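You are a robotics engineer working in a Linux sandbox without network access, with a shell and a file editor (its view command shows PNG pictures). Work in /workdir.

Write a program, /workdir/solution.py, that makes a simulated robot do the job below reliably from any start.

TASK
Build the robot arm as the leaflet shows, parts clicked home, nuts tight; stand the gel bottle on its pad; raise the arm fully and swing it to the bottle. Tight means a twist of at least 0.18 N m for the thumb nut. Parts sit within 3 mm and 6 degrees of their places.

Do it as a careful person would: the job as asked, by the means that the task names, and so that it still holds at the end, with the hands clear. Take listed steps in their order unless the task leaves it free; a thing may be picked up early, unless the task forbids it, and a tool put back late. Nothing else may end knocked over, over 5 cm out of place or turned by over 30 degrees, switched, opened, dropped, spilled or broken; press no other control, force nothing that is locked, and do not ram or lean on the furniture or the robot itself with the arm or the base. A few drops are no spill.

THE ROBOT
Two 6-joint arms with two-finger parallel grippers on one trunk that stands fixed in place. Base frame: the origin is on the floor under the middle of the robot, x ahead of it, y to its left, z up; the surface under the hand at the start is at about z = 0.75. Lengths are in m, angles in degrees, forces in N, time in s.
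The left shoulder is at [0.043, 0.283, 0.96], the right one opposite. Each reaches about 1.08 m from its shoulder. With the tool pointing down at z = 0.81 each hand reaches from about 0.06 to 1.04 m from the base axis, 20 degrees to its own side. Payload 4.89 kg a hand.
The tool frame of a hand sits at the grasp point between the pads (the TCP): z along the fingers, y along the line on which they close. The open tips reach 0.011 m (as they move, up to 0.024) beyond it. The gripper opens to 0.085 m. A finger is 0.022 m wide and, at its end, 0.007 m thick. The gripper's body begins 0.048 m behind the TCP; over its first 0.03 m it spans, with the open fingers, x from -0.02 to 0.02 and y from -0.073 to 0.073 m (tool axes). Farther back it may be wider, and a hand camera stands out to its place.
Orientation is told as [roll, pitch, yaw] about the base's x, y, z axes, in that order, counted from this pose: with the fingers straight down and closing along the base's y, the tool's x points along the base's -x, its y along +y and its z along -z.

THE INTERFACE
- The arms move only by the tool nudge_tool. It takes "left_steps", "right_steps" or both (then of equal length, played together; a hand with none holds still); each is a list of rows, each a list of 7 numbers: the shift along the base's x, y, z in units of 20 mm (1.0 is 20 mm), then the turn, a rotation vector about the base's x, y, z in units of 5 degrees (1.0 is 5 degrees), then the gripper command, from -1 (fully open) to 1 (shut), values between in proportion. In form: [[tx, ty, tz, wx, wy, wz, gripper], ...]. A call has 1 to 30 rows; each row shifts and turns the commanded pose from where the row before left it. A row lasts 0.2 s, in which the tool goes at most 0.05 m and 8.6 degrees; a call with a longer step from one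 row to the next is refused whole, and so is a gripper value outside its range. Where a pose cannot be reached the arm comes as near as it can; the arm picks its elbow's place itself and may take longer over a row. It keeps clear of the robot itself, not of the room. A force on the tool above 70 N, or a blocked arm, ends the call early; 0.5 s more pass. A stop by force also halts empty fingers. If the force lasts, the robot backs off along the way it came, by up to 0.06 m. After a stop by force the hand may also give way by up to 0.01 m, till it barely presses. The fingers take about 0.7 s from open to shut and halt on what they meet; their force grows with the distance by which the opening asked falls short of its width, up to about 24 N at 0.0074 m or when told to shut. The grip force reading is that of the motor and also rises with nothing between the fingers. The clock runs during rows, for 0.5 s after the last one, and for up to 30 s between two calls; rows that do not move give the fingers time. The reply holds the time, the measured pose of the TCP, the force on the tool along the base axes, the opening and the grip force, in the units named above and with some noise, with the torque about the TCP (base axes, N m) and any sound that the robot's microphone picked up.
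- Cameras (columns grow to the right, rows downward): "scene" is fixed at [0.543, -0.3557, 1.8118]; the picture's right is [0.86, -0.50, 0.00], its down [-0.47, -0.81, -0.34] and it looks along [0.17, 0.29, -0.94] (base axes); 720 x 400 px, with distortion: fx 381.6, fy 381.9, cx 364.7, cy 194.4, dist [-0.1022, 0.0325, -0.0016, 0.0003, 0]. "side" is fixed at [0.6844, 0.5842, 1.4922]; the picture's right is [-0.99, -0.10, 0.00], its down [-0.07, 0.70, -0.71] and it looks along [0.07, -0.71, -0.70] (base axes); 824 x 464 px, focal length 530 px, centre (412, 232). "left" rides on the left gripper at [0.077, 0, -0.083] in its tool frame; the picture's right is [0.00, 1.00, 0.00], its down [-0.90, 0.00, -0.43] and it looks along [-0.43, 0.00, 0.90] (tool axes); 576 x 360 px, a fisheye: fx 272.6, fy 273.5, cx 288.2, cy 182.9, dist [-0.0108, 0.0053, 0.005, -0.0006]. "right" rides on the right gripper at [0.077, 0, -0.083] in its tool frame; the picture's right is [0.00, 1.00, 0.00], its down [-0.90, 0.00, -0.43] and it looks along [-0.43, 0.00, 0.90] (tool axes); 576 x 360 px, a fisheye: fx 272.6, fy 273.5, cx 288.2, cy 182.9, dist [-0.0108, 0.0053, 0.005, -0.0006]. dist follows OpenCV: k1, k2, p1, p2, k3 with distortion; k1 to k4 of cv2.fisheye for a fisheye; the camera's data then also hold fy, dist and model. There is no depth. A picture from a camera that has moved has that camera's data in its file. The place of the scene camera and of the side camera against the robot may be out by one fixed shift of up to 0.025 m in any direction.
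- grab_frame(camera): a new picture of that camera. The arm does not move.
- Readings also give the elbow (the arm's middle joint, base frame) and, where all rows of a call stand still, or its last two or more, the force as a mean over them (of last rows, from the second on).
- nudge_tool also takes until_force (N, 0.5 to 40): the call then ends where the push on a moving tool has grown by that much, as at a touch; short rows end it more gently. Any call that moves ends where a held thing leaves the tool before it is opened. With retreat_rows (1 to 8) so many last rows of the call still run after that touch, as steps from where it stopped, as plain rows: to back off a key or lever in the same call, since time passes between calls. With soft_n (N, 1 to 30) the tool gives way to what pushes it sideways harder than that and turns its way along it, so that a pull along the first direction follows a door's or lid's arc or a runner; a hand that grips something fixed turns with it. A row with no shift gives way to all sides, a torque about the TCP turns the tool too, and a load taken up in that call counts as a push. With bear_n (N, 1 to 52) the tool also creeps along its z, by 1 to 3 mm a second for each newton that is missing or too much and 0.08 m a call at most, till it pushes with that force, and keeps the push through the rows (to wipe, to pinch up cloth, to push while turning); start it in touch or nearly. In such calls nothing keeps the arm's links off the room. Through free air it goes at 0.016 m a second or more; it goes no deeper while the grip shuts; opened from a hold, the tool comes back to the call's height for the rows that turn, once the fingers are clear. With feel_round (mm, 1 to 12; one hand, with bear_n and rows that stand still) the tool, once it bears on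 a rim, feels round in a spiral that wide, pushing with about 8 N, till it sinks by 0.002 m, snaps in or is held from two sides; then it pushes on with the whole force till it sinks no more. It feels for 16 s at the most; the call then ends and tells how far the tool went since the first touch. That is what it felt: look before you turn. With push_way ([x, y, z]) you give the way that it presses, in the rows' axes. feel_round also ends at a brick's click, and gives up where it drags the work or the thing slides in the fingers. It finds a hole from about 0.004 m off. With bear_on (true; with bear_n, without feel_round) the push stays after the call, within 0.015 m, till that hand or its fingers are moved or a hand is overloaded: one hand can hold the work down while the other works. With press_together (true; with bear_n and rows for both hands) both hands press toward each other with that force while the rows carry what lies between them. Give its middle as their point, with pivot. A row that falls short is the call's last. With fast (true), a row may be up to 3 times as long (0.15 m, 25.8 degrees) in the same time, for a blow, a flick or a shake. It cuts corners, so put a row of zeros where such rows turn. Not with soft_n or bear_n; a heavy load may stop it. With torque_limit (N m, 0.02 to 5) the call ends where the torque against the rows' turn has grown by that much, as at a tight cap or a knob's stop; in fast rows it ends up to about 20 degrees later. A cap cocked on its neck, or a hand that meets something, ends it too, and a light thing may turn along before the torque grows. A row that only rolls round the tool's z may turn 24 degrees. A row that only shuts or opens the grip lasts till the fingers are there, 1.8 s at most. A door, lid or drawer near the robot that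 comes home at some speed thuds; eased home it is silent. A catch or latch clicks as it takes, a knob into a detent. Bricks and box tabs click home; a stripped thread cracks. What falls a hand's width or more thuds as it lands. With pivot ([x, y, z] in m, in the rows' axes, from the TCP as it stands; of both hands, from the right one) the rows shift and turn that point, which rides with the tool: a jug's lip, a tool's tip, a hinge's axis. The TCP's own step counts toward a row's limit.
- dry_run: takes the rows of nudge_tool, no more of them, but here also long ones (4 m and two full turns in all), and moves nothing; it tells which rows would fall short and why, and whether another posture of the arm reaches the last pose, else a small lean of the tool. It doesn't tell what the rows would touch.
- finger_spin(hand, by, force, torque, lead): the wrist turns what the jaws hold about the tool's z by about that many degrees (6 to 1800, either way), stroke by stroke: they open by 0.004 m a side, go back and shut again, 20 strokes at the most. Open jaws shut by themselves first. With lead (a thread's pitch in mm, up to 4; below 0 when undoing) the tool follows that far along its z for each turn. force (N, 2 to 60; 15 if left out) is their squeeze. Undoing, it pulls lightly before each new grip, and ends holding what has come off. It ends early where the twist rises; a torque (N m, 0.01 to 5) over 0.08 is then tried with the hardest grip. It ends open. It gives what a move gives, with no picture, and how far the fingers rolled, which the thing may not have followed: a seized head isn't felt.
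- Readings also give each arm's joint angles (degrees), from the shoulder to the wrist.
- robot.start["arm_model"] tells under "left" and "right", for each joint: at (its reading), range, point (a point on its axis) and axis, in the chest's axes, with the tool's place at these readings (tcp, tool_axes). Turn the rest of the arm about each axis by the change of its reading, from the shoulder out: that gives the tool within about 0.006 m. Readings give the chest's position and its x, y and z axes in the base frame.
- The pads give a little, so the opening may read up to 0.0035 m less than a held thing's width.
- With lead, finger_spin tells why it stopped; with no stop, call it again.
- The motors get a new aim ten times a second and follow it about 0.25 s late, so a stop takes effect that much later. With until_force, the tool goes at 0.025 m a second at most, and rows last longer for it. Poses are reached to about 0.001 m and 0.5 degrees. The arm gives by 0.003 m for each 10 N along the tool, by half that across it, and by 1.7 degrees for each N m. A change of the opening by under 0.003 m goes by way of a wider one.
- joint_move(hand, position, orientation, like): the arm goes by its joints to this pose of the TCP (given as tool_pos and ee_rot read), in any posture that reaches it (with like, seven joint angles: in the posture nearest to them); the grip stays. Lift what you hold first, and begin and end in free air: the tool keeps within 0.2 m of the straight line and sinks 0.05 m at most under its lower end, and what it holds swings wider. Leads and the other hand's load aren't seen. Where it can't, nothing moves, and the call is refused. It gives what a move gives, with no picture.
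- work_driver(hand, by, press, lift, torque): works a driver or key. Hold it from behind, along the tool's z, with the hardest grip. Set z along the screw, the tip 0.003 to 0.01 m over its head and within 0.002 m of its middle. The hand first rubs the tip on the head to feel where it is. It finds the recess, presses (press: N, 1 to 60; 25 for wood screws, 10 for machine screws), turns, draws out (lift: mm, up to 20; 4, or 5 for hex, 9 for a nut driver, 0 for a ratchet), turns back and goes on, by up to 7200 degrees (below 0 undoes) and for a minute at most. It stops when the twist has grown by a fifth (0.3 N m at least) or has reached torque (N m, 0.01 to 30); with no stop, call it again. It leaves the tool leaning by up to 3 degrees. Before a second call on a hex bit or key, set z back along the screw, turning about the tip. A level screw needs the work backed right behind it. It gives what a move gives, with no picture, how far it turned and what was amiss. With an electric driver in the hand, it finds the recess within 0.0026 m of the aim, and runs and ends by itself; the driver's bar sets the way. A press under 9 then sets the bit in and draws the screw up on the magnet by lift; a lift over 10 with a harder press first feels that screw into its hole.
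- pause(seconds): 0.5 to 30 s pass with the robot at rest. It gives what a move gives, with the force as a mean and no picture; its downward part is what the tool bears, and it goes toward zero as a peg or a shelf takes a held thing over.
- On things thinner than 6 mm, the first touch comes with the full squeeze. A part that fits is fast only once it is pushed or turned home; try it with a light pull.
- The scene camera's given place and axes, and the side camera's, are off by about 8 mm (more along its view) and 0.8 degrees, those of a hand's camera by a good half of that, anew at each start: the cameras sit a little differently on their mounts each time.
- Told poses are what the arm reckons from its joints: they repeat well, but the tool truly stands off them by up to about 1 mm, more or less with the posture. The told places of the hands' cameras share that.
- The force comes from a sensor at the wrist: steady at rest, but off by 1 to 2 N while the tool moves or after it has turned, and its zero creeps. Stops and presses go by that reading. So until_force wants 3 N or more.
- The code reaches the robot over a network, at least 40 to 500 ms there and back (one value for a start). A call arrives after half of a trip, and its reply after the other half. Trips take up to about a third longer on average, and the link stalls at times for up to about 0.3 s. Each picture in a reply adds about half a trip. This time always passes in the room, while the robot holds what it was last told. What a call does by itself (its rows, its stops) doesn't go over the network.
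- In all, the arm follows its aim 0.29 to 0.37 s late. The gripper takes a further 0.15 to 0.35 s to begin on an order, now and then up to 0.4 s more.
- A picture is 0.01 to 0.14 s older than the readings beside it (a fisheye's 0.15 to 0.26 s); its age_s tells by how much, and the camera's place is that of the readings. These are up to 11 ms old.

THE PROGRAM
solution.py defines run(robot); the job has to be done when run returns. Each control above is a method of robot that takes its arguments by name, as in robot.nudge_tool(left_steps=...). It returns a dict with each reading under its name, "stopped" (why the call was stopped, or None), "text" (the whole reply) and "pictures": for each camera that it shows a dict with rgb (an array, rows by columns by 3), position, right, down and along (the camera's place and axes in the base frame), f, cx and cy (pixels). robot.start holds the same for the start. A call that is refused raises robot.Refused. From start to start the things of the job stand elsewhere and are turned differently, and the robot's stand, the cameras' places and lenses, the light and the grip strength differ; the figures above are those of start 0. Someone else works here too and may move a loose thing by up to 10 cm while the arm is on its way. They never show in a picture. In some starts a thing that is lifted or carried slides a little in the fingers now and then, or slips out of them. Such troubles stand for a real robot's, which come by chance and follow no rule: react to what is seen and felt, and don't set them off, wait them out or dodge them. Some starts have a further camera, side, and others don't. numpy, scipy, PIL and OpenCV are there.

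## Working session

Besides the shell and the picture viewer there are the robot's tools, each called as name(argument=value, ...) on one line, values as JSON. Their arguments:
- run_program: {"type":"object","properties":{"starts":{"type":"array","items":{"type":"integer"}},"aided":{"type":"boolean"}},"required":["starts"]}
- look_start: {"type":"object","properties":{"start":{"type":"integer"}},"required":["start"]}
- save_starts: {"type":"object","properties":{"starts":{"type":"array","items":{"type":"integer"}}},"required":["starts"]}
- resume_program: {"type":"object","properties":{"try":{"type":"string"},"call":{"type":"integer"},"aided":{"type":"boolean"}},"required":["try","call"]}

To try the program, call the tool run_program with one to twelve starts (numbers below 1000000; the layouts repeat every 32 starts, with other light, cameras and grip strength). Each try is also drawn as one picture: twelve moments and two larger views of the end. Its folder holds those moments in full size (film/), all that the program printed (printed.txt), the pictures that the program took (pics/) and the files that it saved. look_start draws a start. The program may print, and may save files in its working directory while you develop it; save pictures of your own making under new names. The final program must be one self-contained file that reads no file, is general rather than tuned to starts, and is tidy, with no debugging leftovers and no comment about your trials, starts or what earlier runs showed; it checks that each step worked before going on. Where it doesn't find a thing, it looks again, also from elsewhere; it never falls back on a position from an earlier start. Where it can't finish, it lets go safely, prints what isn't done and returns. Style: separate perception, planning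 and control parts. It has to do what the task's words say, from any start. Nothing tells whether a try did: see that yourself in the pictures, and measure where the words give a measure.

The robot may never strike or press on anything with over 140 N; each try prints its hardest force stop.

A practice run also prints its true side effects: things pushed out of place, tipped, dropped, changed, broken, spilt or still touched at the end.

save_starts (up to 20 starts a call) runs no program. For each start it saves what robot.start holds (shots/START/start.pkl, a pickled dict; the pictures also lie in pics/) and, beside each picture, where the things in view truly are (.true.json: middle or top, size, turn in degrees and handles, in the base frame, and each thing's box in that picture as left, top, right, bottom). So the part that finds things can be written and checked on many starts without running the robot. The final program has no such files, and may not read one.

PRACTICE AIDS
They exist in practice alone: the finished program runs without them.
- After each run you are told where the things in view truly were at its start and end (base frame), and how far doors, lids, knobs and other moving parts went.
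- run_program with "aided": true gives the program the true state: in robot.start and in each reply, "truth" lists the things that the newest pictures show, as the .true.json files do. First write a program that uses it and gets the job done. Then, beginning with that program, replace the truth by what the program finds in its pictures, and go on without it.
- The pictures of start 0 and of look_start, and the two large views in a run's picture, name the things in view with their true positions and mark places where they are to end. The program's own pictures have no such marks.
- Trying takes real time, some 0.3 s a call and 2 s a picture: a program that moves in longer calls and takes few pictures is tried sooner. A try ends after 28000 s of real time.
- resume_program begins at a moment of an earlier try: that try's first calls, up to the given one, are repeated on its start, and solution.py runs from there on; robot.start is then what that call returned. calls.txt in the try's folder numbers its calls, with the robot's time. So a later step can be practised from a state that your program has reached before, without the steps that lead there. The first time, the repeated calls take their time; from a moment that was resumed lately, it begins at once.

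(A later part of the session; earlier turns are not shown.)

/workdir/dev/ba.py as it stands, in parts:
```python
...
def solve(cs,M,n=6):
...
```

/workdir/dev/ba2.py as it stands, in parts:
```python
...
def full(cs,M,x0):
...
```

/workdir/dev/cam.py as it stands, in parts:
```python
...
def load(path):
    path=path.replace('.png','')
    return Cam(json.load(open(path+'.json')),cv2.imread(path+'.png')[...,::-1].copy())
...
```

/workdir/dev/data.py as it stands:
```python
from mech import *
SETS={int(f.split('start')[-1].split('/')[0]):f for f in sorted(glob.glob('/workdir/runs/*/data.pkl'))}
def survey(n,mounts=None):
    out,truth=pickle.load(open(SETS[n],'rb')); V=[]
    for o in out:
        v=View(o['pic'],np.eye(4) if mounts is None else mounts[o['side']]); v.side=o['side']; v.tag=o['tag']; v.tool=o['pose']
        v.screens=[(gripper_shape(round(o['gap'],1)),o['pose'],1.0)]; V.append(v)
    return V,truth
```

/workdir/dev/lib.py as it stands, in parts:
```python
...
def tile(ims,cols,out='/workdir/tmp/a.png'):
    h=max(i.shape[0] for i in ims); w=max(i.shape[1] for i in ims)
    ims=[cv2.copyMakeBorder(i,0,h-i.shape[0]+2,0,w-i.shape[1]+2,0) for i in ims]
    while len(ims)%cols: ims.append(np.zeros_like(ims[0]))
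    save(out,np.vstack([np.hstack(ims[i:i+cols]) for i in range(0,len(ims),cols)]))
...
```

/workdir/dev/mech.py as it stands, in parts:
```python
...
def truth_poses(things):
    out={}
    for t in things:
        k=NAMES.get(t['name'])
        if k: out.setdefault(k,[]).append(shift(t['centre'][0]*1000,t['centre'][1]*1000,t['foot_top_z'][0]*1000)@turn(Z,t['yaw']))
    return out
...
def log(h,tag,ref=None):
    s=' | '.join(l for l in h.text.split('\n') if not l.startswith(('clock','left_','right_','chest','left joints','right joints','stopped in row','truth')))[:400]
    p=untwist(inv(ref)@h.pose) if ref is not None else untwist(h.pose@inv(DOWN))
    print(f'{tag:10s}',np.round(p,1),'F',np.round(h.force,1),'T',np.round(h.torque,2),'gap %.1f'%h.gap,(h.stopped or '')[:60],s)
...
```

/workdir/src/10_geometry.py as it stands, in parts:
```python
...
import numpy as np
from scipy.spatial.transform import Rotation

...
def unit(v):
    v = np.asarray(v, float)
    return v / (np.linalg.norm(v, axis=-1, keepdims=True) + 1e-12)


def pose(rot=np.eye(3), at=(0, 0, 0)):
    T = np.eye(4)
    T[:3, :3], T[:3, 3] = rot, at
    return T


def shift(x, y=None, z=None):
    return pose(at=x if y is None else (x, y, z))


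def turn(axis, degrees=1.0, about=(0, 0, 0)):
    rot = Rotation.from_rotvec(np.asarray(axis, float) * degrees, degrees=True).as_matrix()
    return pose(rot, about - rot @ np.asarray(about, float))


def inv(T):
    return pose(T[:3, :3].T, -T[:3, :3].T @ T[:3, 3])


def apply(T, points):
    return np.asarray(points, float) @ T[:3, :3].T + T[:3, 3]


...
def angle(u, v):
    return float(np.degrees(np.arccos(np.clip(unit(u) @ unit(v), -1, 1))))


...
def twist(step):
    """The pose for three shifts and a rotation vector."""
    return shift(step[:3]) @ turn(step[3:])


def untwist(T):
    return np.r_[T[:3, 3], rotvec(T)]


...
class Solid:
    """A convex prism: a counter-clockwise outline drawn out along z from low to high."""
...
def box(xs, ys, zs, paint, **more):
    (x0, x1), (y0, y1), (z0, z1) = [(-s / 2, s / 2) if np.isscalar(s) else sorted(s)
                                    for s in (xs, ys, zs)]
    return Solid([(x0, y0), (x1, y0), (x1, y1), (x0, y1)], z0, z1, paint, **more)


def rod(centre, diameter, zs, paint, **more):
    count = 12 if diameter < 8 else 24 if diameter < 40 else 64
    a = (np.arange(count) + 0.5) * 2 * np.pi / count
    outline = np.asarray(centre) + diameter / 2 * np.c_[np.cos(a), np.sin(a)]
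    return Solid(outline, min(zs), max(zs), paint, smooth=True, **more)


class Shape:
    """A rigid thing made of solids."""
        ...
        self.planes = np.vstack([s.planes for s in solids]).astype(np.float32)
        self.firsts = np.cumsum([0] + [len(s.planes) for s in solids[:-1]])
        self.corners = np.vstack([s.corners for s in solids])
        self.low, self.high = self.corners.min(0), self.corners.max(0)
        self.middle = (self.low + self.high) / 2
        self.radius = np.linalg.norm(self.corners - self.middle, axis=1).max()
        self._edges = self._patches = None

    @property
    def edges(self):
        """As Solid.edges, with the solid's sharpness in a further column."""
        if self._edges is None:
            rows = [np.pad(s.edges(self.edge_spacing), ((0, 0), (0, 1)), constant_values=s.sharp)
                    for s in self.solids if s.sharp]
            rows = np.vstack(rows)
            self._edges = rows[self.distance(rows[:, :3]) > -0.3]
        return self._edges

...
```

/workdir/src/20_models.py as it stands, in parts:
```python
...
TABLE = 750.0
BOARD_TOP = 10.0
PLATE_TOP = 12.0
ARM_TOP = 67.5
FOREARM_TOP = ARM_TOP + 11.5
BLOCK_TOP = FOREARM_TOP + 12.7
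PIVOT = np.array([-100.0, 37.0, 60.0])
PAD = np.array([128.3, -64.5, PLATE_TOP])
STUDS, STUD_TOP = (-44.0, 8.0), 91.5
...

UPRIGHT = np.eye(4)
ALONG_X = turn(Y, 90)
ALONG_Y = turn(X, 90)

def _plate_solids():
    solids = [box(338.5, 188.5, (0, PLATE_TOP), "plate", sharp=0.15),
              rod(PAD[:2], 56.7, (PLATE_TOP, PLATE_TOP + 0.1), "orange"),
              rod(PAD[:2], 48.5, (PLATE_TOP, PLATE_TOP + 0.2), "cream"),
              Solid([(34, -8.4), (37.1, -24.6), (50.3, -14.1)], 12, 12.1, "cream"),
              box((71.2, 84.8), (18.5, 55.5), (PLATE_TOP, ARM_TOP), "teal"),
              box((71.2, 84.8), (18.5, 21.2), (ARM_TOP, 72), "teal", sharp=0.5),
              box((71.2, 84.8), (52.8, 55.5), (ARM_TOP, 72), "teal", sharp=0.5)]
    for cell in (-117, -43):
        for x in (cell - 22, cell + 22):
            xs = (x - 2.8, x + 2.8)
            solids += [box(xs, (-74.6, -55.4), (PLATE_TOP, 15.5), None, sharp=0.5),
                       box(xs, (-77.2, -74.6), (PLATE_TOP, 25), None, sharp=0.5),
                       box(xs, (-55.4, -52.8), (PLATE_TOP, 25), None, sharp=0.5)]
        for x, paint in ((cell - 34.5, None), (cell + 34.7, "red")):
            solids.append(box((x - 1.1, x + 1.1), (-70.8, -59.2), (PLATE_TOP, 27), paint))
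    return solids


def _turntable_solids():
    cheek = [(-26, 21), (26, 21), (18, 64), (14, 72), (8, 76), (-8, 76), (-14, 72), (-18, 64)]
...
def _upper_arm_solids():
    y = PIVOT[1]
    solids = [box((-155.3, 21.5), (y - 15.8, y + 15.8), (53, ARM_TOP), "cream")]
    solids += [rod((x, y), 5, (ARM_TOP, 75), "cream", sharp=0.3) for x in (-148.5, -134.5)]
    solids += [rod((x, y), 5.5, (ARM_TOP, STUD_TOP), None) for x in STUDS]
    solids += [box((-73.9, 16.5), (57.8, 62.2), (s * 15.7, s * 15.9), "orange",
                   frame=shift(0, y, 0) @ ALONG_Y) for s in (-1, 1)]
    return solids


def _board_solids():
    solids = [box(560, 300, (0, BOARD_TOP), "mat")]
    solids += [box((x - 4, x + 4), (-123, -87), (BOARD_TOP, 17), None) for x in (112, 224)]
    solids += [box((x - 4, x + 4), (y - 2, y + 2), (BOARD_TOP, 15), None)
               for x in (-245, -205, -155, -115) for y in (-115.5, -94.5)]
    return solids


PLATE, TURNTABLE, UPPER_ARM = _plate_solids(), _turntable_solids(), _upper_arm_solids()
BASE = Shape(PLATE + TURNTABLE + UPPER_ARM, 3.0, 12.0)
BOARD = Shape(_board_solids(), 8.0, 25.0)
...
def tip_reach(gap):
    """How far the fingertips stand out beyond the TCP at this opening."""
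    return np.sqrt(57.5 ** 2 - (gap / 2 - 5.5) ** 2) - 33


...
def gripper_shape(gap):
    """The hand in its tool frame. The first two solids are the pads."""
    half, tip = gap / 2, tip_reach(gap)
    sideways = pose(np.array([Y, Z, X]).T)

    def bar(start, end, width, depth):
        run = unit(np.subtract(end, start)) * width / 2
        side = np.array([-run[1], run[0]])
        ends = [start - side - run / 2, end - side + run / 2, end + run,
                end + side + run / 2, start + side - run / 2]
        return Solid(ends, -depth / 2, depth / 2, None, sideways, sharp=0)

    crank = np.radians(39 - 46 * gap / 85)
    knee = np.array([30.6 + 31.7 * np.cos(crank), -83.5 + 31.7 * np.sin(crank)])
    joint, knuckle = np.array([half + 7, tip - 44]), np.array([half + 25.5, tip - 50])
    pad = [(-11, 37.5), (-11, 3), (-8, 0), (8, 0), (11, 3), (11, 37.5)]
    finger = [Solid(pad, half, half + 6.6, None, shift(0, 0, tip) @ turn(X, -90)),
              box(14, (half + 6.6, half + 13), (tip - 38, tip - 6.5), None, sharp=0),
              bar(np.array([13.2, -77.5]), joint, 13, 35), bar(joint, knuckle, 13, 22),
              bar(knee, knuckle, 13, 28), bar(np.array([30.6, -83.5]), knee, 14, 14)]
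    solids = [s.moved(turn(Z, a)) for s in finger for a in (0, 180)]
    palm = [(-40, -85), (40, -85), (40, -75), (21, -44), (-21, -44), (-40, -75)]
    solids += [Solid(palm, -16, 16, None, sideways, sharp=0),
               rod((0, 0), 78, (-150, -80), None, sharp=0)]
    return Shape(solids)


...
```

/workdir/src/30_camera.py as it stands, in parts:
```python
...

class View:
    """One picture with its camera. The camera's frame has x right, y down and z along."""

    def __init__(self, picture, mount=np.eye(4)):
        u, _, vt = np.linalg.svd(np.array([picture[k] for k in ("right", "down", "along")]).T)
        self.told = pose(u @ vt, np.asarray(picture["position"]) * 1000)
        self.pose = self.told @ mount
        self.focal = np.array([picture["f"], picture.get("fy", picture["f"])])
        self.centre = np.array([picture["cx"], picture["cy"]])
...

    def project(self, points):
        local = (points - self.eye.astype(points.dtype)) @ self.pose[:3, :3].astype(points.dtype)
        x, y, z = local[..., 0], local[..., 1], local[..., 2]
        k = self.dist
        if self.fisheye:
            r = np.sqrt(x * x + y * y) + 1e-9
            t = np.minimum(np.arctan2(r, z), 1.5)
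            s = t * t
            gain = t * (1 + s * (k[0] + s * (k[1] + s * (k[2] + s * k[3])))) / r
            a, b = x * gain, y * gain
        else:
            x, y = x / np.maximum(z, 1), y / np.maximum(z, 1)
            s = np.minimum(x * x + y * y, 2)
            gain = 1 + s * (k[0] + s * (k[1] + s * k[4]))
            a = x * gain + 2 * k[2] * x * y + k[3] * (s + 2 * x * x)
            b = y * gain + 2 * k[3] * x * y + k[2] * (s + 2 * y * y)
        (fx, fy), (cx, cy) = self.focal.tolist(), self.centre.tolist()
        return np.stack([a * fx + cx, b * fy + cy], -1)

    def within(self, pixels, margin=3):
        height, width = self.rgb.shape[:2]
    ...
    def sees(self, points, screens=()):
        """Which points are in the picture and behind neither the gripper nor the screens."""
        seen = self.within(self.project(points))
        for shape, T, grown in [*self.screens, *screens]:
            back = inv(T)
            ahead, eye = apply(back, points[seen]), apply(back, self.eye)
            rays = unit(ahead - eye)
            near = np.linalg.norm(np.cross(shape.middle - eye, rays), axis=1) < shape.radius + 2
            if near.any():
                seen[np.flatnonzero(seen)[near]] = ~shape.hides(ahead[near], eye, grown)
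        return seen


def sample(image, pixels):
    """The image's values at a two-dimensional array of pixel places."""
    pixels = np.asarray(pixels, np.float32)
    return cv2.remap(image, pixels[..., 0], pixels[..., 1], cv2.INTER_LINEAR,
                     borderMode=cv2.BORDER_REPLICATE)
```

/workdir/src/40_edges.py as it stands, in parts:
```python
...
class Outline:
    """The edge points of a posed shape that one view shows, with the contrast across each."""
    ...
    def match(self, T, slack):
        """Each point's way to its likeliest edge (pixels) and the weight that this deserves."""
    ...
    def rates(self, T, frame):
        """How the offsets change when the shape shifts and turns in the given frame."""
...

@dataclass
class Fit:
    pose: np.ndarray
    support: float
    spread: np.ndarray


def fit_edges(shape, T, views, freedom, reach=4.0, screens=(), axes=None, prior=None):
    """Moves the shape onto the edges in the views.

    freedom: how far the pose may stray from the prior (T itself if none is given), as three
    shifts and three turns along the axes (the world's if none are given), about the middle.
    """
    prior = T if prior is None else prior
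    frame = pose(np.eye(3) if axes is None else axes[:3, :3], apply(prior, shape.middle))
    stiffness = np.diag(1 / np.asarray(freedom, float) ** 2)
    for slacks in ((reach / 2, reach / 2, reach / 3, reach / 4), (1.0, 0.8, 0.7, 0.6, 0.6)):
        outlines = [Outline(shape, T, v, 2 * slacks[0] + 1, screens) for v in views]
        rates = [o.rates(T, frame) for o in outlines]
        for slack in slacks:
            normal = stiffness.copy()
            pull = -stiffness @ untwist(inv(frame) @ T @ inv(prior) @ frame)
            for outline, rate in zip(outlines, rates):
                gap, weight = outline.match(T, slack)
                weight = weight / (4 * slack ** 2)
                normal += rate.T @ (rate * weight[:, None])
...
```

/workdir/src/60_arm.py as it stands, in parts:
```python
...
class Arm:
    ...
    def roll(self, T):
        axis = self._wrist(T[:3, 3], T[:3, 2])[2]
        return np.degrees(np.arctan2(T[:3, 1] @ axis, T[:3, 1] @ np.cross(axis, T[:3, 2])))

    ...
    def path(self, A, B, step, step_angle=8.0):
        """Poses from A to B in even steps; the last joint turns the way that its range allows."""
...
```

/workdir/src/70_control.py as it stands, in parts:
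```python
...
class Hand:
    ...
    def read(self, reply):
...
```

View /workdir/tmp/a.png

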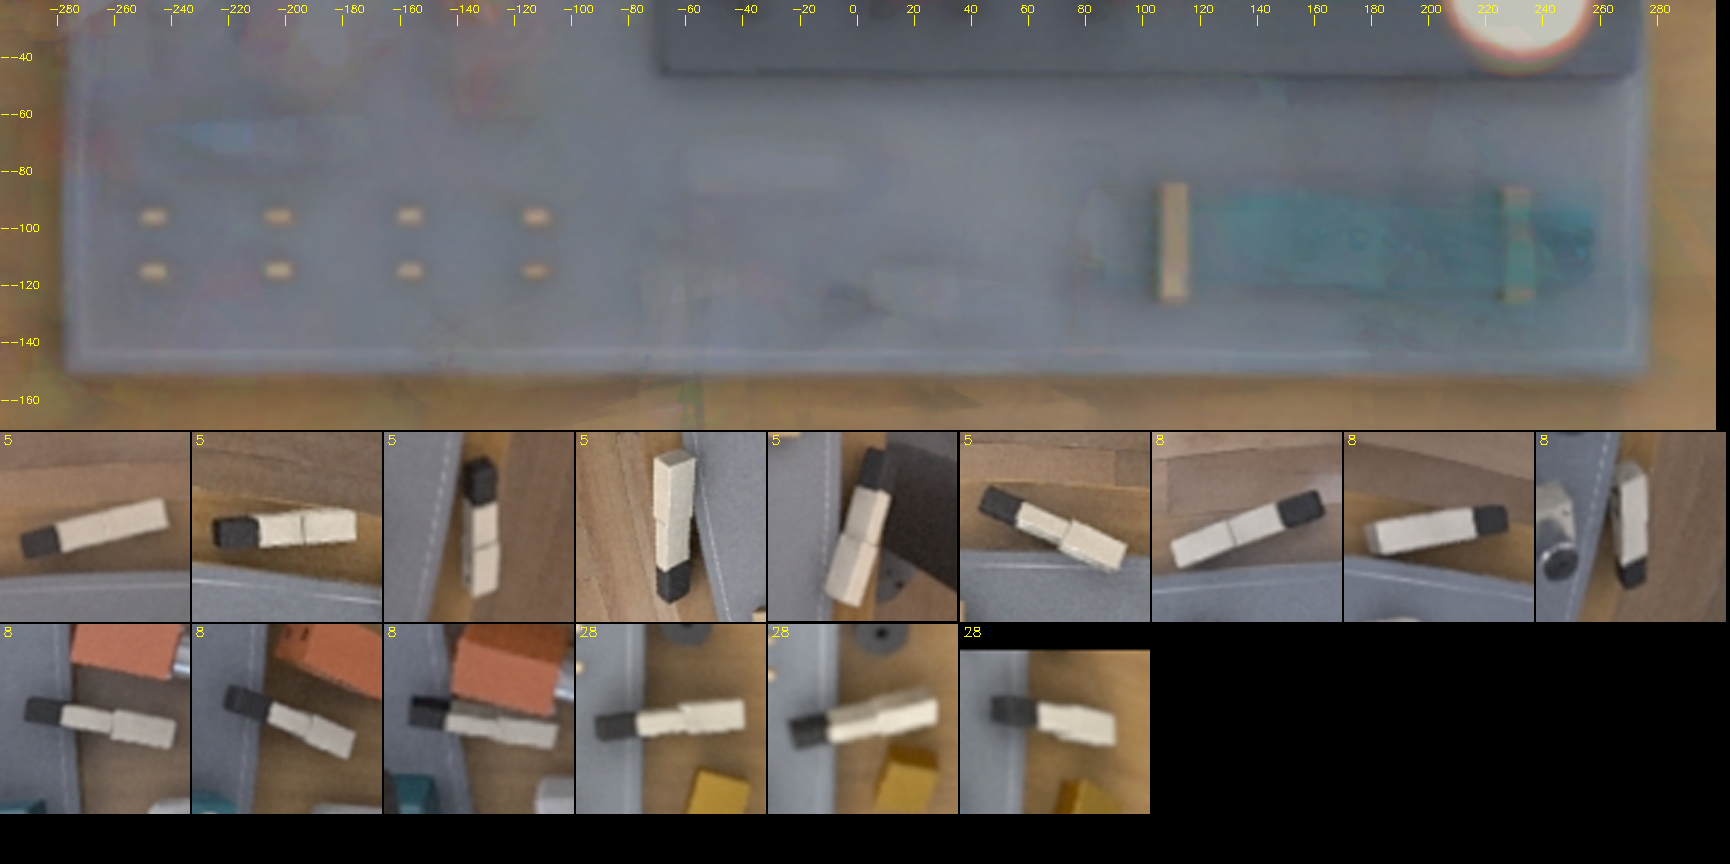

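```bash
cd /workdir; python3 - <<'E'
s=open('src/20_models.py').read()
s=s.replace('''ARM_TOP = 67.5
FOREARM_TOP = ARM_TOP + 11.5
BLOCK_TOP = FOREARM_TOP + 12.7
''','''TURNTABLE_TOP = 22.0
ARM_TOP = 68.0
FOREARM_TOP = ARM_TOP + 12
BLOCK_TOP = FOREARM_TOP + 13
''')
s=s.replace('(PLATE_TOP, ARM_TOP), "teal"','(PLATE_TOP, 67.5), "teal"').replace('(ARM_TOP, 72)','(67.5, 72)').replace('(53, ARM_TOP), "cream"','(53, ARM_TOP - 0.4), "cream"').replace('5, (ARM_TOP, 75)','5, (ARM_TOP - 0.4, 75.5)').replace('(ARM_TOP, STUD_TOP)','(ARM_TOP - 0.4, STUD_TOP)')
a=s.index("    solids += [box((x - 4, x + 4), (-123"); b=s.index("    return solids\n\n\nPLATE, ")
s=s[:a]+'''    solids += [box((x - 5, x + 5), (-125, -85), (BOARD_TOP, 17), "wood") for x in (112, 232)]
    solids += [box((x - 4, x + 4), (y - 2, y + 2), (BOARD_TOP, 15), "wood")
               for x in (-247, -203, -157, -113) for y in (-114.5, -95.5)]
'''+s[b:]
s=s.replace('half, tip = gap / 2, tip_reach(gap)','half, tip = gap / 2 + 0.35, tip_reach(gap) - 0.2')
s=s.replace('''UPRIGHT = np.eye(4)
''','''# A paint is a list of shades: weight, then mean and spread of the logarithmic colour
# (brightness, red over green, green over blue).
PAINTS = dict(
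    cream=[(1, (5.0, 0.045, 0.075), (0.3, 0.04, 0.045))],
    plate=[(1, (4.19, -0.06, -0.1), (0.2, 0.035, 0.035))],
    mat=[(1, (4.55, -0.05, -0.085), (0.2, 0.035, 0.035))],
    wood=[(1, (4.6, 0.28, 0.42), (0.3, 0.06, 0.14))],
    teal=[(1, (4.1, -0.48, -0.1), (0.38, 0.17, 0.05))],
    letters=[(1, (5.0, -0.05, 0.01), (0.25, 0.08, 0.05)),
             (0.2, (4.3, -0.35, -0.08), (0.3, 0.15, 0.05))],
    orange=[(1, (4.27, 0.6, 0.38), (0.3, 0.1, 0.14))],
    red=[(1, (4.25, 0.85, -0.02), (0.3, 0.28, 0.12))],
    blue=[(1, (4.5, -0.38, -0.39), (0.27, 0.14, 0.07))],
    brass=[(1, (4.25, 0.26, 0.9), (0.45, 0.1, 0.25))],
    black=[(1, (3.7, 0.01, -0.04), (0.35, 0.06, 0.06))],
    steel=[(1, (4.35, 0.03, 0.0), (0.4, 0.07, 0.07))],
    navy=[(1, (4.1, 0.09, -0.38), (0.33, 0.08, 0.14))],
    gel=[(1, (4.64, 0.0, 0.13), (0.22, 0.08, 0.1))])

''')
open('src/20_models.py','w').write(s)

s=open('src/10_geometry.py').read()
s=s.replace('''def inv(T):''','''def nudged(T, steps, frame):
    """T after each of many steps: three shifts and three turns in the given frame."""
    moves = np.tile(np.eye(4), (len(steps), 1, 1))
    moves[:, :3, :3] = Rotation.from_rotvec(steps[:, 3:], degrees=True).as_matrix()
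    moves[:, :3, 3] = steps[:, :3]
    return frame @ moves @ (inv(frame) @ T)


def swivel(u, v):
    """The shortest turn that takes the direction u to v."""
    axis = np.cross(unit(u), unit(v))
    if np.linalg.norm(axis) < 1e-6:
        axis = np.cross(u, np.roll(u, 1) * [1, 2, 3])
    return turn(unit(axis), angle(u, v))


def inv(T):''')
s=s.replace("from scipy.spatial","from scipy import ndimage\nfrom scipy.spatial")
open('src/10_geometry.py','w').write(s)

s=open('src/30_camera.py').read()
a=s.index("class View:"); b=s.index("    @property\n    def eye")
s=s[:a]+'''@dataclass
class Camera:
    """How a camera differs from its description: its seat on the mount and its colour cast."""
    mount: np.ndarray = field(default_factory=lambda: np.eye(4))
    cast: np.ndarray = field(default_factory=lambda: np.zeros(3))


class View:
    """One picture of a hand's camera, whose frame has x right, y down and z along."""

    def __init__(self, picture, camera, tool, gap):
        u, _, vt = np.linalg.svd(np.array([picture[k] for k in ("right", "down", "along")]).T)
        self.told = pose(u @ vt, np.asarray(picture["position"]) * 1000)
        self.camera, self.tool, self.gripper = camera, tool, gripper_shape(round(gap, 1))
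        self.focal = np.array([picture["f"], picture["fy"]])
        self.centre = np.array([picture["cx"], picture["cy"]])
        self.dist = [float(k) for k in picture["dist"]]
        self.rgb = np.asarray(picture["rgb"])
        self.tone = cv2.GaussianBlur(np.sqrt(self.rgb.astype(np.float32) + 8) * 16, (0, 0), 0.6)
        self.remount()

    def remount(self):
        self.pose = self.told @ self.camera.mount

'''+s[b:]
a=s.index("    def project"); b=s.index("        for shape, T, grown in")
s=s[:a]+'''    def project(self, points):
        local = (points - self.eye.astype(points.dtype)) @ self.pose[:3, :3].astype(points.dtype)
        x, y, z = local[..., 0], local[..., 1], local[..., 2]
        r = np.sqrt(x * x + y * y) + 1e-9
        t = np.minimum(np.arctan2(r, z), 1.5)
        s, k = t * t, self.dist
        gain = t * (1 + s * (k[0] + s * (k[1] + s * (k[2] + s * k[3])))) / r
        (fx, fy), (cx, cy) = self.focal.tolist(), self.centre.tolist()
        return np.stack([x * gain * fx + cx, y * gain * fy + cy], -1)

    def within(self, pixels, margin=3):
        height, width = self.rgb.shape[:2]
        u, v = pixels[..., 0], pixels[..., 1]
        radius = np.hypot(u - self.centre[0], v - self.centre[1])
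        return (v > margin) & (v < height - 1 - margin) & (radius < width / 2 - margin)

    def sees(self, points, screens=()):
        """Which points are in the picture and behind neither the gripper nor the screens."""
        seen = self.within(self.project(points))
'''+s[b:].replace("[*self.screens, *screens]","[(self.gripper, self.tool, 0.5), *screens]").replace("""        return seen
""","""        return seen

    def silhouette(self, solids, T, border=1):
        mask = np.zeros(self.rgb.shape[:2], np.uint8)
        for solid in solids:
            pixels = self.project(apply(T, solid.frame_points))
            cv2.fillConvexPoly(mask, cv2.convexHull(np.round(pixels).astype(np.int32)), 1)
        return cv2.dilate(mask, np.ones((2 * border + 1,) * 2, np.uint8)) > 0
""")
s=s.replace("borderMode=cv2.BORDER_REPLICATE)","borderMode=cv2.BORDER_CONSTANT)")
s=s.replace("solid.frame_points","solid.corners")
open('src/30_camera.py','w').write(s)
E
cat > src/25_kinds.py <<'E'


def _sockets(xs, z=0.0, diameter=5.5):
    return [rod((x, 0), diameter, (z - 0.05, z + 0.05), None, sharp=2) for x in xs]


def _cell_solids():
    axis = shift(0, 0, 9) @ ALONG_X
    return [rod((0, 0), 18, (-31.8, 20.2), "blue", frame=axis),
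            rod((0, 0), 18, (20.2, 31.8), "red", frame=axis)]


def _cover_solids():
    return [box(154.5, 32, (0, 26.7), "teal"), box(116, 22, (26.7, 26.8), "letters", sharp=0),
            box(150, 27, (-0.1, 0), "teal", sharp=0.7)]


def _motor_solids(size, paint, can, height, sockets):
    return [box(*size[:2], (0, size[2]), paint),
            rod((0, 0), can, (size[2], height - 4), "steel"),
            rod((0, 0), can - 1.2, (height - 4, height - 2), "black"),
            rod((0, 0), can / 3, (height - 2, height), "steel", sharp=0.3),
            *_sockets((-sockets, sockets))]


def _block_solids():
    solids = [box(27.8, 57.6, (0, 12.8), "orange"), rod((0, 0), 13.6, (12.8, 16.3), "steel")]
    return solids + _sockets((-7, 7)) + [rod((x, y), 5, (12.8, 20.8), "orange", sharp=0.3)
                                         for x in (-7, 7) for y in (-22.5, 22.5)]


def _jaw_solids():
    return [box((-34.8, -7), 13, (0, 12.9), "cream"), box((-7, 17), 9.4, (0.5, 12.6), "cream"),
            box((17, 34.8), 11, (1, 12), "black"), *_sockets((-28, -14))]


def _forearm_solids():
    solids = [box(164.6, 27.8, (0, 11.5), "teal")]
    solids += _sockets((-66.5, -14.5)) + _sockets((-66.5, -14.5), 11.5)
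    return solids + [rod((x, 0), 5, (11.5, 19.8), "teal", sharp=0.7)
                     for x in (18.5, 32.5, 60.5, 74.5)]


def _nut_solids():
    return [rod((0, 0), 24.5, (4.8, 13.8), "black"), rod((0, 0), 13, (0, 4.8), "black", sharp=0.3),
            *(rod((0, 0), 5.4, (z - 0.05, z + 0.05), None, sharp=0.5) for z in (0, 13.8))]


def _bottle_solids():
    a = (np.arange(32) + 0.5) * np.pi / 16
    ring = np.c_[np.cos(a), np.sin(a)]
    oval = np.sign(ring) * np.abs(ring) ** 0.8 * (18.7, 12.4)
    return [rod((0, 0), 23, (76, 102), "navy"), Solid(oval, 0, 70, "gel", smooth=True)]


@dataclass(eq=False)
class Kind:
    """A kind of loose part. Its first solid has the paint by which it is sought.

    downs: the directions in its frame that can face the ground, the proper one first.
    axis: for a round part, the axis about which it may be turned at will.
    """
    name: str
    shape: Shape
    downs: list
    axis: np.ndarray = None

    def rest(self, down):
        """The pose in which it lies that way on z = 0 with its middle over the origin."""
        T = swivel(down, -Z)
        middle = apply(T, self.shape.middle)
        return shift(-middle[0], -middle[1], -apply(T, self.shape.corners)[:, 2].min()) @ T


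def _shape(solids):
    return Shape(solids, 1.5, 6.0)


CELL = Kind("cell", _shape(_cell_solids()), [-Z, X, -X], X)
COVER = Kind("battery cover", _shape(_cover_solids()), [-Z, Y, X, Z])
WEIGHT = Kind("counterweight", _shape([box(25.6, 29.6, (0, 17.8), "brass"), *_sockets((-7, 7))]),
              [-Z, Y, X, Z])
SHOULDER = Kind("shoulder motor", _shape(_motor_solids((35.7, 25.6, 44.2), "orange", 22, 75, 9)),
                [-Z, Y, X])
FOREARM = Kind("forearm", _shape(_forearm_solids()), [-Z, Y, -Y, Z])
NUT = Kind("thumb nut", _shape(_nut_solids()), [-Z, X, Z], Z)
BLOCK = Kind("gripper block", _shape(_block_solids()), [-Z, Y, X, Z])
WRIST = Kind("wrist motor", _shape(_motor_solids((28, 22, 15.5), "cream", 15.7, 38, 7)),
             [-Z, Y, X])
JAW = Kind("jaw", _shape(_jaw_solids()), [-Z, Y, -Y, Z])
BOTTLE = Kind("gel bottle", _shape(_bottle_solids()), [-Z, Y])
E
cat > src/35_colour.py <<'E'


# --------------------------------------------------------------------------------------
# Perception: finding shapes by their paints
# --------------------------------------------------------------------------------------

def log_colour(rgb):
    logs = np.log(cv2.GaussianBlur(rgb.astype(np.float32), (0, 0), 0.7) + 6)
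    return logs @ np.array([[1 / 3, 1, 0], [1 / 3, -1, 1], [1 / 3, 0, -1]], np.float32)


class Evidence:
    """How much each pixel of a view speaks for each paint; naught where it is accounted for."""

    def __init__(self, view, known=()):
        self.view = view
        self.colour = log_colour(view.rgb) - view.camera.cast.astype(np.float32)
        grid = np.indices(view.rgb.shape[:2]).transpose(1, 2, 0)[..., ::-1]
        self.open = view.within(grid) & ~view.silhouette(view.gripper.solids, view.tool, 3)
        widths, counts = np.array([0.12, 0.04, 0.04]), (32, 72, 64)
        bins = np.clip((self.colour - (2, -1.3, -0.9)) / widths, 0, np.subtract(counts, 1))
        bins = np.ravel_multi_index(tuple(bins.astype(int).transpose(2, 0, 1)), counts)
        share = np.bincount(bins[self.open], minlength=np.prod(counts)) / self.open.sum()
        density = ndimage.gaussian_filter(share.reshape(counts), 0.8) / widths.prod()
        self._usual = np.log(density.astype(np.float32).ravel() + 0.05)[bins]
        self._odds = {}
        for shape, T in known:
            self.account_for(shape, T)

    def odds(self, paint):
        if paint not in self._odds:
            density = sum(np.exp(-0.5 * np.square(self.colour - np.float32(mean))
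                                 @ np.float32(np.power(spread, -2)))
                          * float(weight / np.prod(spread) / 15.7)
                          for weight, mean, spread in PAINTS[paint])
            self._odds[paint] = np.clip(np.log(density + 1e-6) - self._usual, -2, 2.5)
        return self._odds[paint]

    def account_for(self, shape, T):
        """Takes out the pixels that show this thing, unless it serves as the ground."""
        for paint in {s.paint for s in shape.solids} - {"plate", "mat"}:
            mask = self.view.silhouette([s for s in shape.solids if s.paint == paint], T, 2)
            if paint and mask.any():
                matching = (self.odds(paint) > -1).astype(np.uint8)
                mask &= cv2.dilate(matching, np.ones((5, 5), np.uint8)) > 0
            self.open &= ~mask

    def map(self, paint):
        return self.odds(paint) * self.open


class Matcher:
    """Scores poses of a shape by how well its paints agree with the pictures."""

    def __init__(self, shape, evidences):
        self.shape, self.evidences = shape, evidences
        paints = np.array([str(s.paint) for s in shape.solids])[shape.patches[:, 7].astype(int)]
        self.groups = [(shape.patches[paints == paint].astype(np.float32),
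                        [e.map(paint) for e in evidences])
                       for paint in sorted(set(paints) - {"None"})]

    def scores(self, poses):
        """The log odds of each pose, summed over the area that faces the cameras."""
        poses = np.asarray(poses, np.float32)
        back, at = poses[:, :3, :3].transpose(0, 2, 1), poses[:, None, :3, 3]
        total = np.zeros(len(poses))
        for patches, maps in self.groups:
            points = patches[:, :3] @ back + at
            for evidence, odds in zip(self.evidences, maps):
                eye = np.einsum("nij,nj->ni", back, evidence.view.eye - at[:, 0])
                facing = np.maximum(unit(eye - self.shape.middle) @ patches[:, 3:6].T, 0)
                total += (sample(odds, evidence.view.project(points)) * facing) @ patches[:, 6]
        return total

    def agreement(self, T):
        """The mean log odds over what is in view, and the share of the shape that this is."""
        seen = whole = 1e-6
        for patches, _ in self.groups:
            for evidence in self.evidences:
                to_eye = unit(apply(inv(T), evidence.view.eye) - self.shape.middle)
                area = np.maximum(patches[:, 3:6] @ to_eye, 0) * patches[:, 6]
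                pixels = evidence.view.project(apply(T, patches[None, :, :3]))
                seen += area @ sample(evidence.open.astype(np.float32), pixels)[0]
                whole += area.sum()
        return self.scores([T])[0] / max(seen, 0.2 * whole), seen / whole

    def climb(self, T, spread, rounds=6, count=48, axes=np.eye(4)):
        """The best pose near T, by random steps that narrow down."""
        random = np.random.default_rng(0)
        spread = np.array(spread, float)
        for _ in range(rounds):
            frame = pose(axes[:3, :3], apply(T, self.shape.middle))
            steps = random.normal(size=(count // 2, 6)) * spread
            steps = np.vstack([steps, -steps, np.zeros(6)])
            best = steps[np.argsort(-self.scores(nudged(T, steps, frame)))[:count // 6]]
            T = nudged(T, best.mean(0, keepdims=True), frame)[0]
            spread = 0.4 * spread + 0.6 * np.sqrt(best.var(0) + 0.3 * best.mean(0) ** 2)
        return T

    def best_heading(self, T, about, reach):
        """T, turned about an upright axis and shifted by up to reach to where it scores best."""
        ring = [(0, 0)] + [(r * np.cos(a), r * np.sin(a)) for r in (reach / 2, reach)
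                           for a in np.arange(6) * np.pi / 3 + r]
        steps = np.array([(x, y, 0, 0, 0, a) for x, y in ring for a in range(0, 360, 12)], float)
        poses = nudged(T, steps, shift(about))
        return poses[np.argmax(self.scores(poses))]


def blobs(paint, evidences, region, heights, size, count):
    """The places in the region (x and y bounds) where the views agree most on this paint."""
    cell = 4.0
    xs, ys = (np.arange(*bounds, cell, dtype=np.float32) for bounds in region)
    maps = [np.dstack([e.map(paint), e.open]).astype(np.float32) for e in evidences]
    layers = []
    for z in heights:
        points = np.dstack([*np.meshgrid(xs, ys), np.full((len(ys), len(xs)), z, np.float32)])
        odds, seen = sum(sample(m, e.view.project(points))
                         for m, e in zip(maps, evidences)).transpose(2, 0, 1)
        layers.append(cv2.GaussianBlur(odds / (seen + 0.5), (0, 0), size / cell))
    score, level = np.max(layers, 0), np.argmax(layers, 0)
    peaks = (score == ndimage.maximum_filter(score, int(4 * size / cell) | 1)) & (score > 0.1)
    peaks = sorted(np.argwhere(peaks).tolist(), key=lambda p: -score[p[0], p[1]])[:count]
    return [np.array([xs[j], ys[i], heights[level[i, j]]], float) for i, j in peaks]


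def best_for(evidences, point, count):
    """The evidences whose views show the point unhidden, the nearest first."""
    point = np.asarray(point, float)
    showing = [e for e in evidences if e.view.sees(point[None])[0]]
    return sorted(showing, key=lambda e: np.linalg.norm(e.view.eye - point))[:count]
E
cat > src/45_base.py <<'E'


# --------------------------------------------------------------------------------------
# Perception: the base, the board and the cameras' mounts
# --------------------------------------------------------------------------------------

WORKSPACE = ((380.0, 1120.0), (-780.0, 480.0))


def find_base(views):
    """The base's rough pose, or None."""
    evidences = [Evidence(v) for v in views]
    found = []
    for blob in blobs("teal", evidences, WORKSPACE, [TABLE + 35], 15, 6):
        matcher = Matcher(BASE, best_for(evidences, blob, 5))
        T = shift(blob[0] - PIVOT[0], blob[1] - PIVOT[1], TABLE + BOARD_TOP)
        T = matcher.climb(matcher.best_heading(T, blob, 40), [10, 10, 0, 0, 0, 4])
        found.append(T)
    matcher = Matcher(BASE, evidences)
    T = matcher.climb(found[np.argmax(matcher.scores(found))], [4, 4, 0, 0, 0, 2]) if found else None
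    return T if found and matcher.agreement(T)[0] > 0.4 else None


def calibrate(camera, views, base):
    """Fits the camera's mount and cast to the base and the finger pads; returns the base's fit."""
    doubt = np.array([5, 5, 8, 0.5, 0.5, 0.5, 6, 6, 0.7, 0.1, 0.1, 3])
    first = base
    for slack in (8, 8, 6, 5, 4, 3, 2.5, 2, 1.5, 1, 0.8, 0.6, 0.6):
        normal = np.diag(doubt ** -2.0)
        pull = -normal @ np.r_[untwist(camera.mount), untwist(inv(first) @ base)]
        for view in views:
            pads = Shape(view.gripper.solids[:2], 1.0)
            for shape, T in [(BASE, base)] + [(pads, view.tool)] * (slack < 3):
                outline = Outline(shape, T, view, 2 * slack + 1)
                gap, weight = outline.match(T, slack)
                rate = np.c_[-outline.rates(T, view.pose), outline.rates(T, T) * (shape is BASE)]
                weight = weight / (4 * slack ** 2)
                normal += rate.T @ (rate * weight[:, None])
                pull += rate.T @ (weight * gap)
        step = np.linalg.solve(normal, pull)
        camera.mount, base = camera.mount @ twist(step[:6]), base @ twist(step[6:])
        for view in views:
            view.remount()
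    camera.cast = np.mean([_cast(views, base, paint) for paint in ("plate", "cream")], 0)
    return fit_edges(BASE, base, views, [1, 1, 0.5, 0.05, 0.05, 0.3], 2)


def _cast(views, base, paint):
    """By how much the base's upper faces of this paint look other than expected."""
    solids = [i for i, s in enumerate(BASE.solids) if s.paint == paint]
    patches = BASE.patches[np.isin(BASE.patches[:, 7], solids) & (BASE.patches[:, 5] > 0.9)]
    points = apply(base, patches[:, :3])
    colours = [sample(log_colour(v.rgb), v.project(points)[None])[0][v.sees(points, [(BASE, base, -0.15)])]
               for v in views]
    return np.median(np.vstack(colours), 0) - PAINTS[paint][0][1] - [0.2 * (paint == "cream"), 0, 0]


def find_board(evidences, base):
    """The pose of the board on which the base stands."""
    matcher = Matcher(BOARD, evidences)
    hidden = [e.view.silhouette(PLATE[:1], base) for e in evidences]
    for _, maps in matcher.groups:
        for odds, mask in zip(maps, hidden):
            odds[mask] = 0.5
    T = matcher.best_heading(shift(*base[:2, 3], TABLE), base[:3, 3], 130)
    T = matcher.climb(T, [25, 25, 0, 0, 0, 4], 8)
    views, screens = [e.view for e in evidences], [(BASE, base, 0)]
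    fits = [fit_edges(BOARD, T @ turn(Z, a), views, [5, 5, 0.1, 0.01, 0.01, 2], 8, screens)
            for a in (0, 180)]
    return max(fits, key=lambda fit: fit.support).pose
E
python3 - <<'E'
s=open('/workdir/dev/data.py').read()
s=s[:s.index('def survey')]+'''def survey(n,cams=None):
    out,truth=pickle.load(open(SETS[n],'rb')); V=[]
    cams=cams or dict(left=Camera(),right=Camera())
    for o in out:
        v=View(o['pic'],cams[o['side']],o['pose'],o['gap']); v.side=o['side']; v.tag=o['tag']; V.append(v)
    return V,truth,cams
'''
open('/workdir/dev/data.py','w').write(s)
s=open('/workdir/dev/mech.py').read()
open('/workdir/dev/mech.py','w').write(s)
E
cat > tmp/cal.py <<'E'
import sys; sys.path.insert(0,'/workdir/dev')
from data import *
res=pickle.load(open('tmp/boot.pkl','rb')); out={}
for n in sorted(SETS):
    V,tr,cams=survey(n); base=truth_poses(tr)['base'][0]; t=time.time()
    T=find_base(V[:12]); t1=time.time()-t
    if T is None: print(n,'none'); continue
    s=f'{n} {np.round(untwist(inv(base)@T)[[0,1,5]],1)} {t1:.1f}s'; B={}
    for sd in cams:
        f=calibrate(cams[sd],[v for v in V if v.side==sd],T); B[sd]=f.pose
        s+=f' | {np.round(untwist(inv(base)@f.pose)[[0,1,2,5]],1)} {f.support:.2f} dm {np.round(untwist(inv(res[n][sd])@cams[sd].mount)[:3],1)}'
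    t=time.time(); bd=find_board([Evidence(v,[(BASE,f.pose)]) for v in V[:12]],f.pose)
    print(s,'board',np.round(untwist(bd)[[0,1,5]],1),f'{time.time()-t:.1f}')
    out[n]=({k:(c.mount,c.cast) for k,c in cams.items()},B,bd)
pickle.dump(out,open('tmp/cal.pkl','wb'))
E
OMP_NUM_THREADS=1 python3 tmp/cal.py
```

```text
0 none
2 [1.4 2.8 0.9] 1.1s | [ 0.1  0.1 -0.8  0.2] 0.61 dm [-0.2  0.2  0.2] | [ 1.3 -0.6  0.8  0.2] 0.61 dm [ 0.1  0.4 -0.3] board [636.6 -94.5  95.7] 0.9
4 none
5 [ 2.1 -1.7 -0.3] 1.1s | [0.7 0.1 0.5 0. ] 0.55 dm [-0.1  0.5 -0.3] | [ 1.1 -0.4  1.  -0.1] 0.63 dm [-0.2  1.  -0.3] board [663.1 -90.1 -87. ] 1.0
6 none
7 none
8 [-9.1 -3.2 -0.3] 1.3s | [-1.4 -0.2 -0.6 -0.4] 0.58 dm [0.1 0.8 0.1] | [-0.6 -0.4  1.2 -0.4] 0.58 dm [ 0.8  0.3 -0.5] board [ 619.5 -104.5  -89.4] 1.0
10 [1.6 0.9 0.4] 1.4s | [ 1.  -0.6 -0.6 -0.1] 0.59 dm [-0.  -0.   0.2] | [-0.3 -0.8  1.5 -0.2] 0.60 dm [ 0.1  0.6 -0.5] board [822.7 -39.6 -89.9] 1.0
13 [3.2 1.8 0.6] 1.3s | [-0.7  1.  -0.   0.4] 0.53 dm [-0.1  0.2 -0.1] | [ 0.1 -0.3  0.6  0.3] 0.64 dm [ 0.   0.3 -0.3] board [ 723.1 -189.6  -89.7] 0.9
14 none
19 [-2.1  0.7  0.1] 1.1s | [ 0.6  0.4 -0.2 -0.1] 0.49 dm [ 0.1 -0.1 -0. ] | [ 0.3 -0.3  0.6 -0.1] 0.66 dm [ 0.3  0.4 -0.1] board [622.  -40.5 -90. ] 0.8
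21 [ 0.3 -3.3  0.4] 1.4s | [ 0.7 -0.3  1.1  0. ] 0.53 dm [ 0.1  0.5 -0.3] | [-0.6 -1.4 -0.9 -0.1] 0.55 dm [ 0.2 -0.5  0.5] board [821.6 -40.7 -90.2] 1.1
27 [3.  2.3 0.2] 1.8s | [0.8 0.8 0.7 0.1] 0.51 dm [ 0.1  0.8 -0.3] | [-0.  -0.1  0.4  0. ] 0.63 dm [ 0.4  0.2 -0.1] board [721.5   6.7 -90. ] 1.1
28 none
```

```bash
cd /workdir; cat > tmp/t.py <<'E'
import sys; sys.path.insert(0,'/workdir/dev')
from data import *
for n in (0,4,6,28,2):
    V,tr,cams=survey(n); base=truth_poses(tr)['base'][0]
    E=[Evidence(v) for v in V[:12]]; m=Matcher(BASE,E)
    print(n,m.agreement(base),m.scores([base]),np.round(blobs('teal',E,WORKSPACE,[785],15,6)-apply(base,PIVOT))[:,:2].tolist())
    if n in(4,):
        e=E[10]; tile([e.view.rgb[::2,::2]]+[cv2.putText(np.dstack([np.clip(e.map(p)*100,0,255),np.clip(e.map(p)*100,0,255),np.clip(abs(e.map(p))*60,0,255)]).astype(np.uint8)[::2,::2].copy(),p,(3,12),0,.45,(255,255,255)) for p in PAINTS],5)
E
OMP_NUM_THREADS=1 python3 tmp/t.py
```

```text
0 (np.float64(-0.38436245977751216), np.float64(0.7512406187769036)) [-172434.41] [[-33.0, -0.0]]
4 (np.float64(-1.0345237872291309), np.float64(0.8071976616895126)) [-522518.838] [[257.0, 72.0], [-27.0, 20.0], [65.0, 216.0], [261.0, -80.0]]
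6 (np.float64(0.05743024143234335), np.float64(0.8066117073680038)) [28998.174] [[-35.0, 0.0], [1.0, -184.0], [-191.0, -192.0]]
28 (np.float64(0.05441987845112903), np.float64(0.8293208422058304)) [28294.334] [[-33.0, 2.0], [-1.0, -178.0]]
2 (np.float64(1.093554789858416), np.float64(0.7614806706617171)) [535554.986] [[-34.0, 3.0], [-190.0, -189.0], [2.0, -185.0]]
```

View /workdir/tmp/a.png

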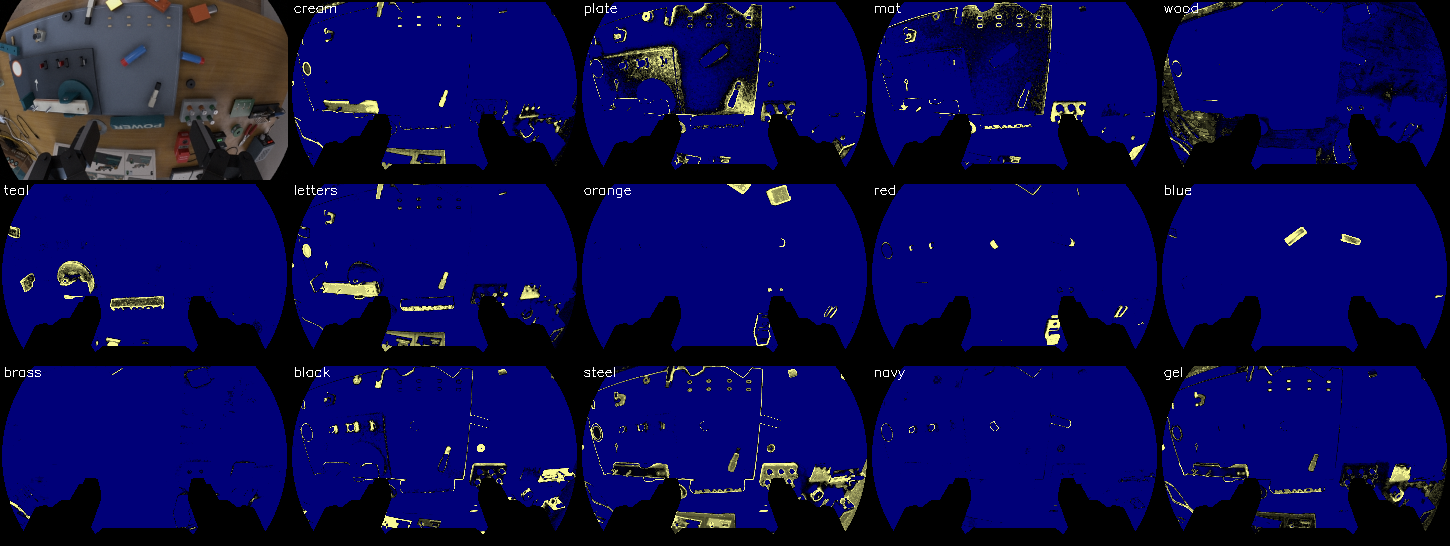

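```bash
cd /workdir; python3 - <<'E'
s=open('src/30_camera.py').read()
s=s.replace("    cast: np.ndarray = field(default_factory=lambda: np.zeros(3))\n","    cast: np.ndarray = field(default_factory=lambda: np.zeros(3))\n    cast_doubt: tuple = (0.15, 0.06, 0.06)\n")
open('src/30_camera.py','w').write(s)
s=open('src/35_colour.py').read()
a=s.index("            density = sum(np.exp"); b=s.index("        return self._odds[paint]")
s=s[:a]+'''            density = 1e-6
            for weight, mean, spread in PAINTS[paint]:
                spread = np.hypot(spread, self.view.camera.cast_doubt).astype(np.float32)
                distance = np.square(self.colour - np.float32(mean)) @ spread ** -2
                density = density + np.exp(-0.5 * distance) * (weight / spread.prod() / 15.7)
            usual = 0.5 if paint in GROUND_PAINTS else self._usual
            self._odds[paint] = np.clip(np.log(density) - usual, -2, 2.5)
'''+s[b:]
s=s.replace('- {"plate", "mat"}:','- GROUND_PAINTS:')
open('src/35_colour.py','w').write(s)
s=open('src/20_models.py').read()
s=s.replace("\nALONG_X =",'\nGROUND_PAINTS = {"plate", "mat", "wood"}\n\nALONG_X =').replace('(0.22, 0.08, 0.1))])\n\nGROUND','(0.22, 0.08, 0.1))])\nGROUND')
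open('src/20_models.py','w').write(s)
s=open('src/45_base.py').read()
s=s.replace('''"cream")], 0)
''','''"cream")], 0)
    camera.cast_doubt = (0, 0, 0)
''')
s=s.replace('''    T = matcher.best_heading(shift(*base[:2, 3], TABLE), base[:3, 3], 130)
    T = matcher.climb(T, [25, 25, 0, 0, 0, 4], 8)
''','''    T = matcher.best_heading(shift(*base[:2, 3], TABLE), base[:3, 3], 130)
    T = matcher.climb(matcher.climb(T, [30, 30, 0, 0, 0, 5], 8), [8, 8, 0, 0, 0, 2])
''').replace("odds[mask] = 0.5","odds[mask] = 2")
open('src/45_base.py','w').write(s)
E
sed -i 's/t1:.1f}s/Matcher(BASE,[Evidence(v) for v in V[:12]]).agreement(T)[0]:.2f}/' tmp/cal.py; OMP_NUM_THREADS=1 python3 tmp/cal.py
```

```text
0 [ 0.1 -1.3  0.2] 0.93 | [-0.6  0.2  0.4 -0. ] 0.60 dm [-0.1  0.3 -0.4] | [-0.5  1.1  0.5 -0.1] 0.62 dm [ 0.2  0.5 -0. ] board [822.8 -89.1 -90. ] 1.2
2 [1.3 3.8 0.8] 1.34 | [ 0.1  0.1 -0.8  0.2] 0.61 dm [-0.2  0.2  0.2] | [ 1.3 -0.6  0.8  0.2] 0.61 dm [ 0.1  0.4 -0.3] board [664.  -97.7 -90.7] 1.0
4 none
5 [ 3.8 -2.6 -0.4] 1.26 | [0.7 0.1 0.5 0.1] 0.55 dm [-0.1  0.5 -0.3] | [ 1.1 -0.4  1.  -0.1] 0.63 dm [-0.2  1.  -0.3] board [672.  -90.4 -90. ] 0.8
6 [ 1.8 -3.8 -1.2] 1.14 | [ 0.6 -0.3  0.4 -0.1] 0.56 dm [-0.1  0.3 -0.4] | [-0.  -0.7  0.7 -0.1] 0.60 dm [ 0.2  0.3 -0.1] board [ 721.6 -140.4  -90. ] 0.8
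7 [ 5.  -0.1 -0.7] 0.87 | [ 0.4 -0.6  0.3 -0.2] 0.57 dm [ 0.   0.7 -0.4] | [ 0.1 -0.4  0.7 -0.3] 0.60 dm [ 0.2  0.6 -0. ] board [ 724.  -102.2  -90.2] 0.8
8 [-9.5 -6.9 -1.2] 1.28 | [-1.4 -0.2 -0.6 -0.5] 0.58 dm [0.1 0.8 0.1] | [-0.6 -0.4  1.2 -0.4] 0.58 dm [ 0.8  0.3 -0.5] board [ 619.5 -104.5  -89.4] 0.7
10 [3.  0.4 0.3] 1.23 | [ 1.  -0.6 -0.6 -0.1] 0.59 dm [-0.  -0.   0.2] | [-0.3 -0.8  1.5 -0.2] 0.60 dm [ 0.1  0.7 -0.5] board [822.7 -39.6 -90. ] 0.8
13 [2.9 1.9 1.1] 1.24 | [-0.7  1.  -0.   0.4] 0.53 dm [-0.1  0.2 -0.1] | [ 0.1 -0.3  0.6  0.3] 0.64 dm [ 0.   0.3 -0.3] board [ 726.2 -188.5  -88.9] 0.8
14 [ 5.  -8.  -0.1] 1.29 | [-0.9  0.3 -0.1  0. ] 0.61 dm [-0.2  0.3 -0.1] | [-0.2 -1.   1.1 -0. ] 0.52 dm [ 0.2  0.3 -0.3] board [821.6 -89.3 -90.1] 0.8
19 [-2.8  0.7 -0.1] 1.29 | [ 0.6  0.4 -0.2 -0.1] 0.49 dm [ 0.1 -0.   0. ] | [ 0.3 -0.3  0.6 -0.1] 0.66 dm [ 0.3  0.4 -0.1] board [622.  -40.5 -90. ] 0.8
21 [ 0.7 -4.7  0.7] 1.41 | [ 0.7 -0.3  1.1  0. ] 0.53 dm [ 0.1  0.5 -0.3] | [-0.6 -1.4 -0.9 -0.1] 0.55 dm [ 0.2 -0.5  0.5] board [821.6 -40.9 -90.2] 1.0
27 [-1.3  2.1  0.1] 1.33 | [0.8 0.8 0.7 0.1] 0.51 dm [ 0.1  0.8 -0.3] | [-0.  -0.1  0.4  0. ] 0.63 dm [ 0.4  0.2 -0.1] board [721.5   6.7 -90. ] 0.8
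28 [-0.9 -4.2 -0.8] 1.12 | [ 0.3  0.3  0.3 -0. ] 0.54 dm [-0.   0.8 -0.1] | [ 0.8 -0.8  0.3 -0.1] 0.68 dm [ 0.2  0.  -0.1] board [772.1   9.2 -90.1] 1.3
```

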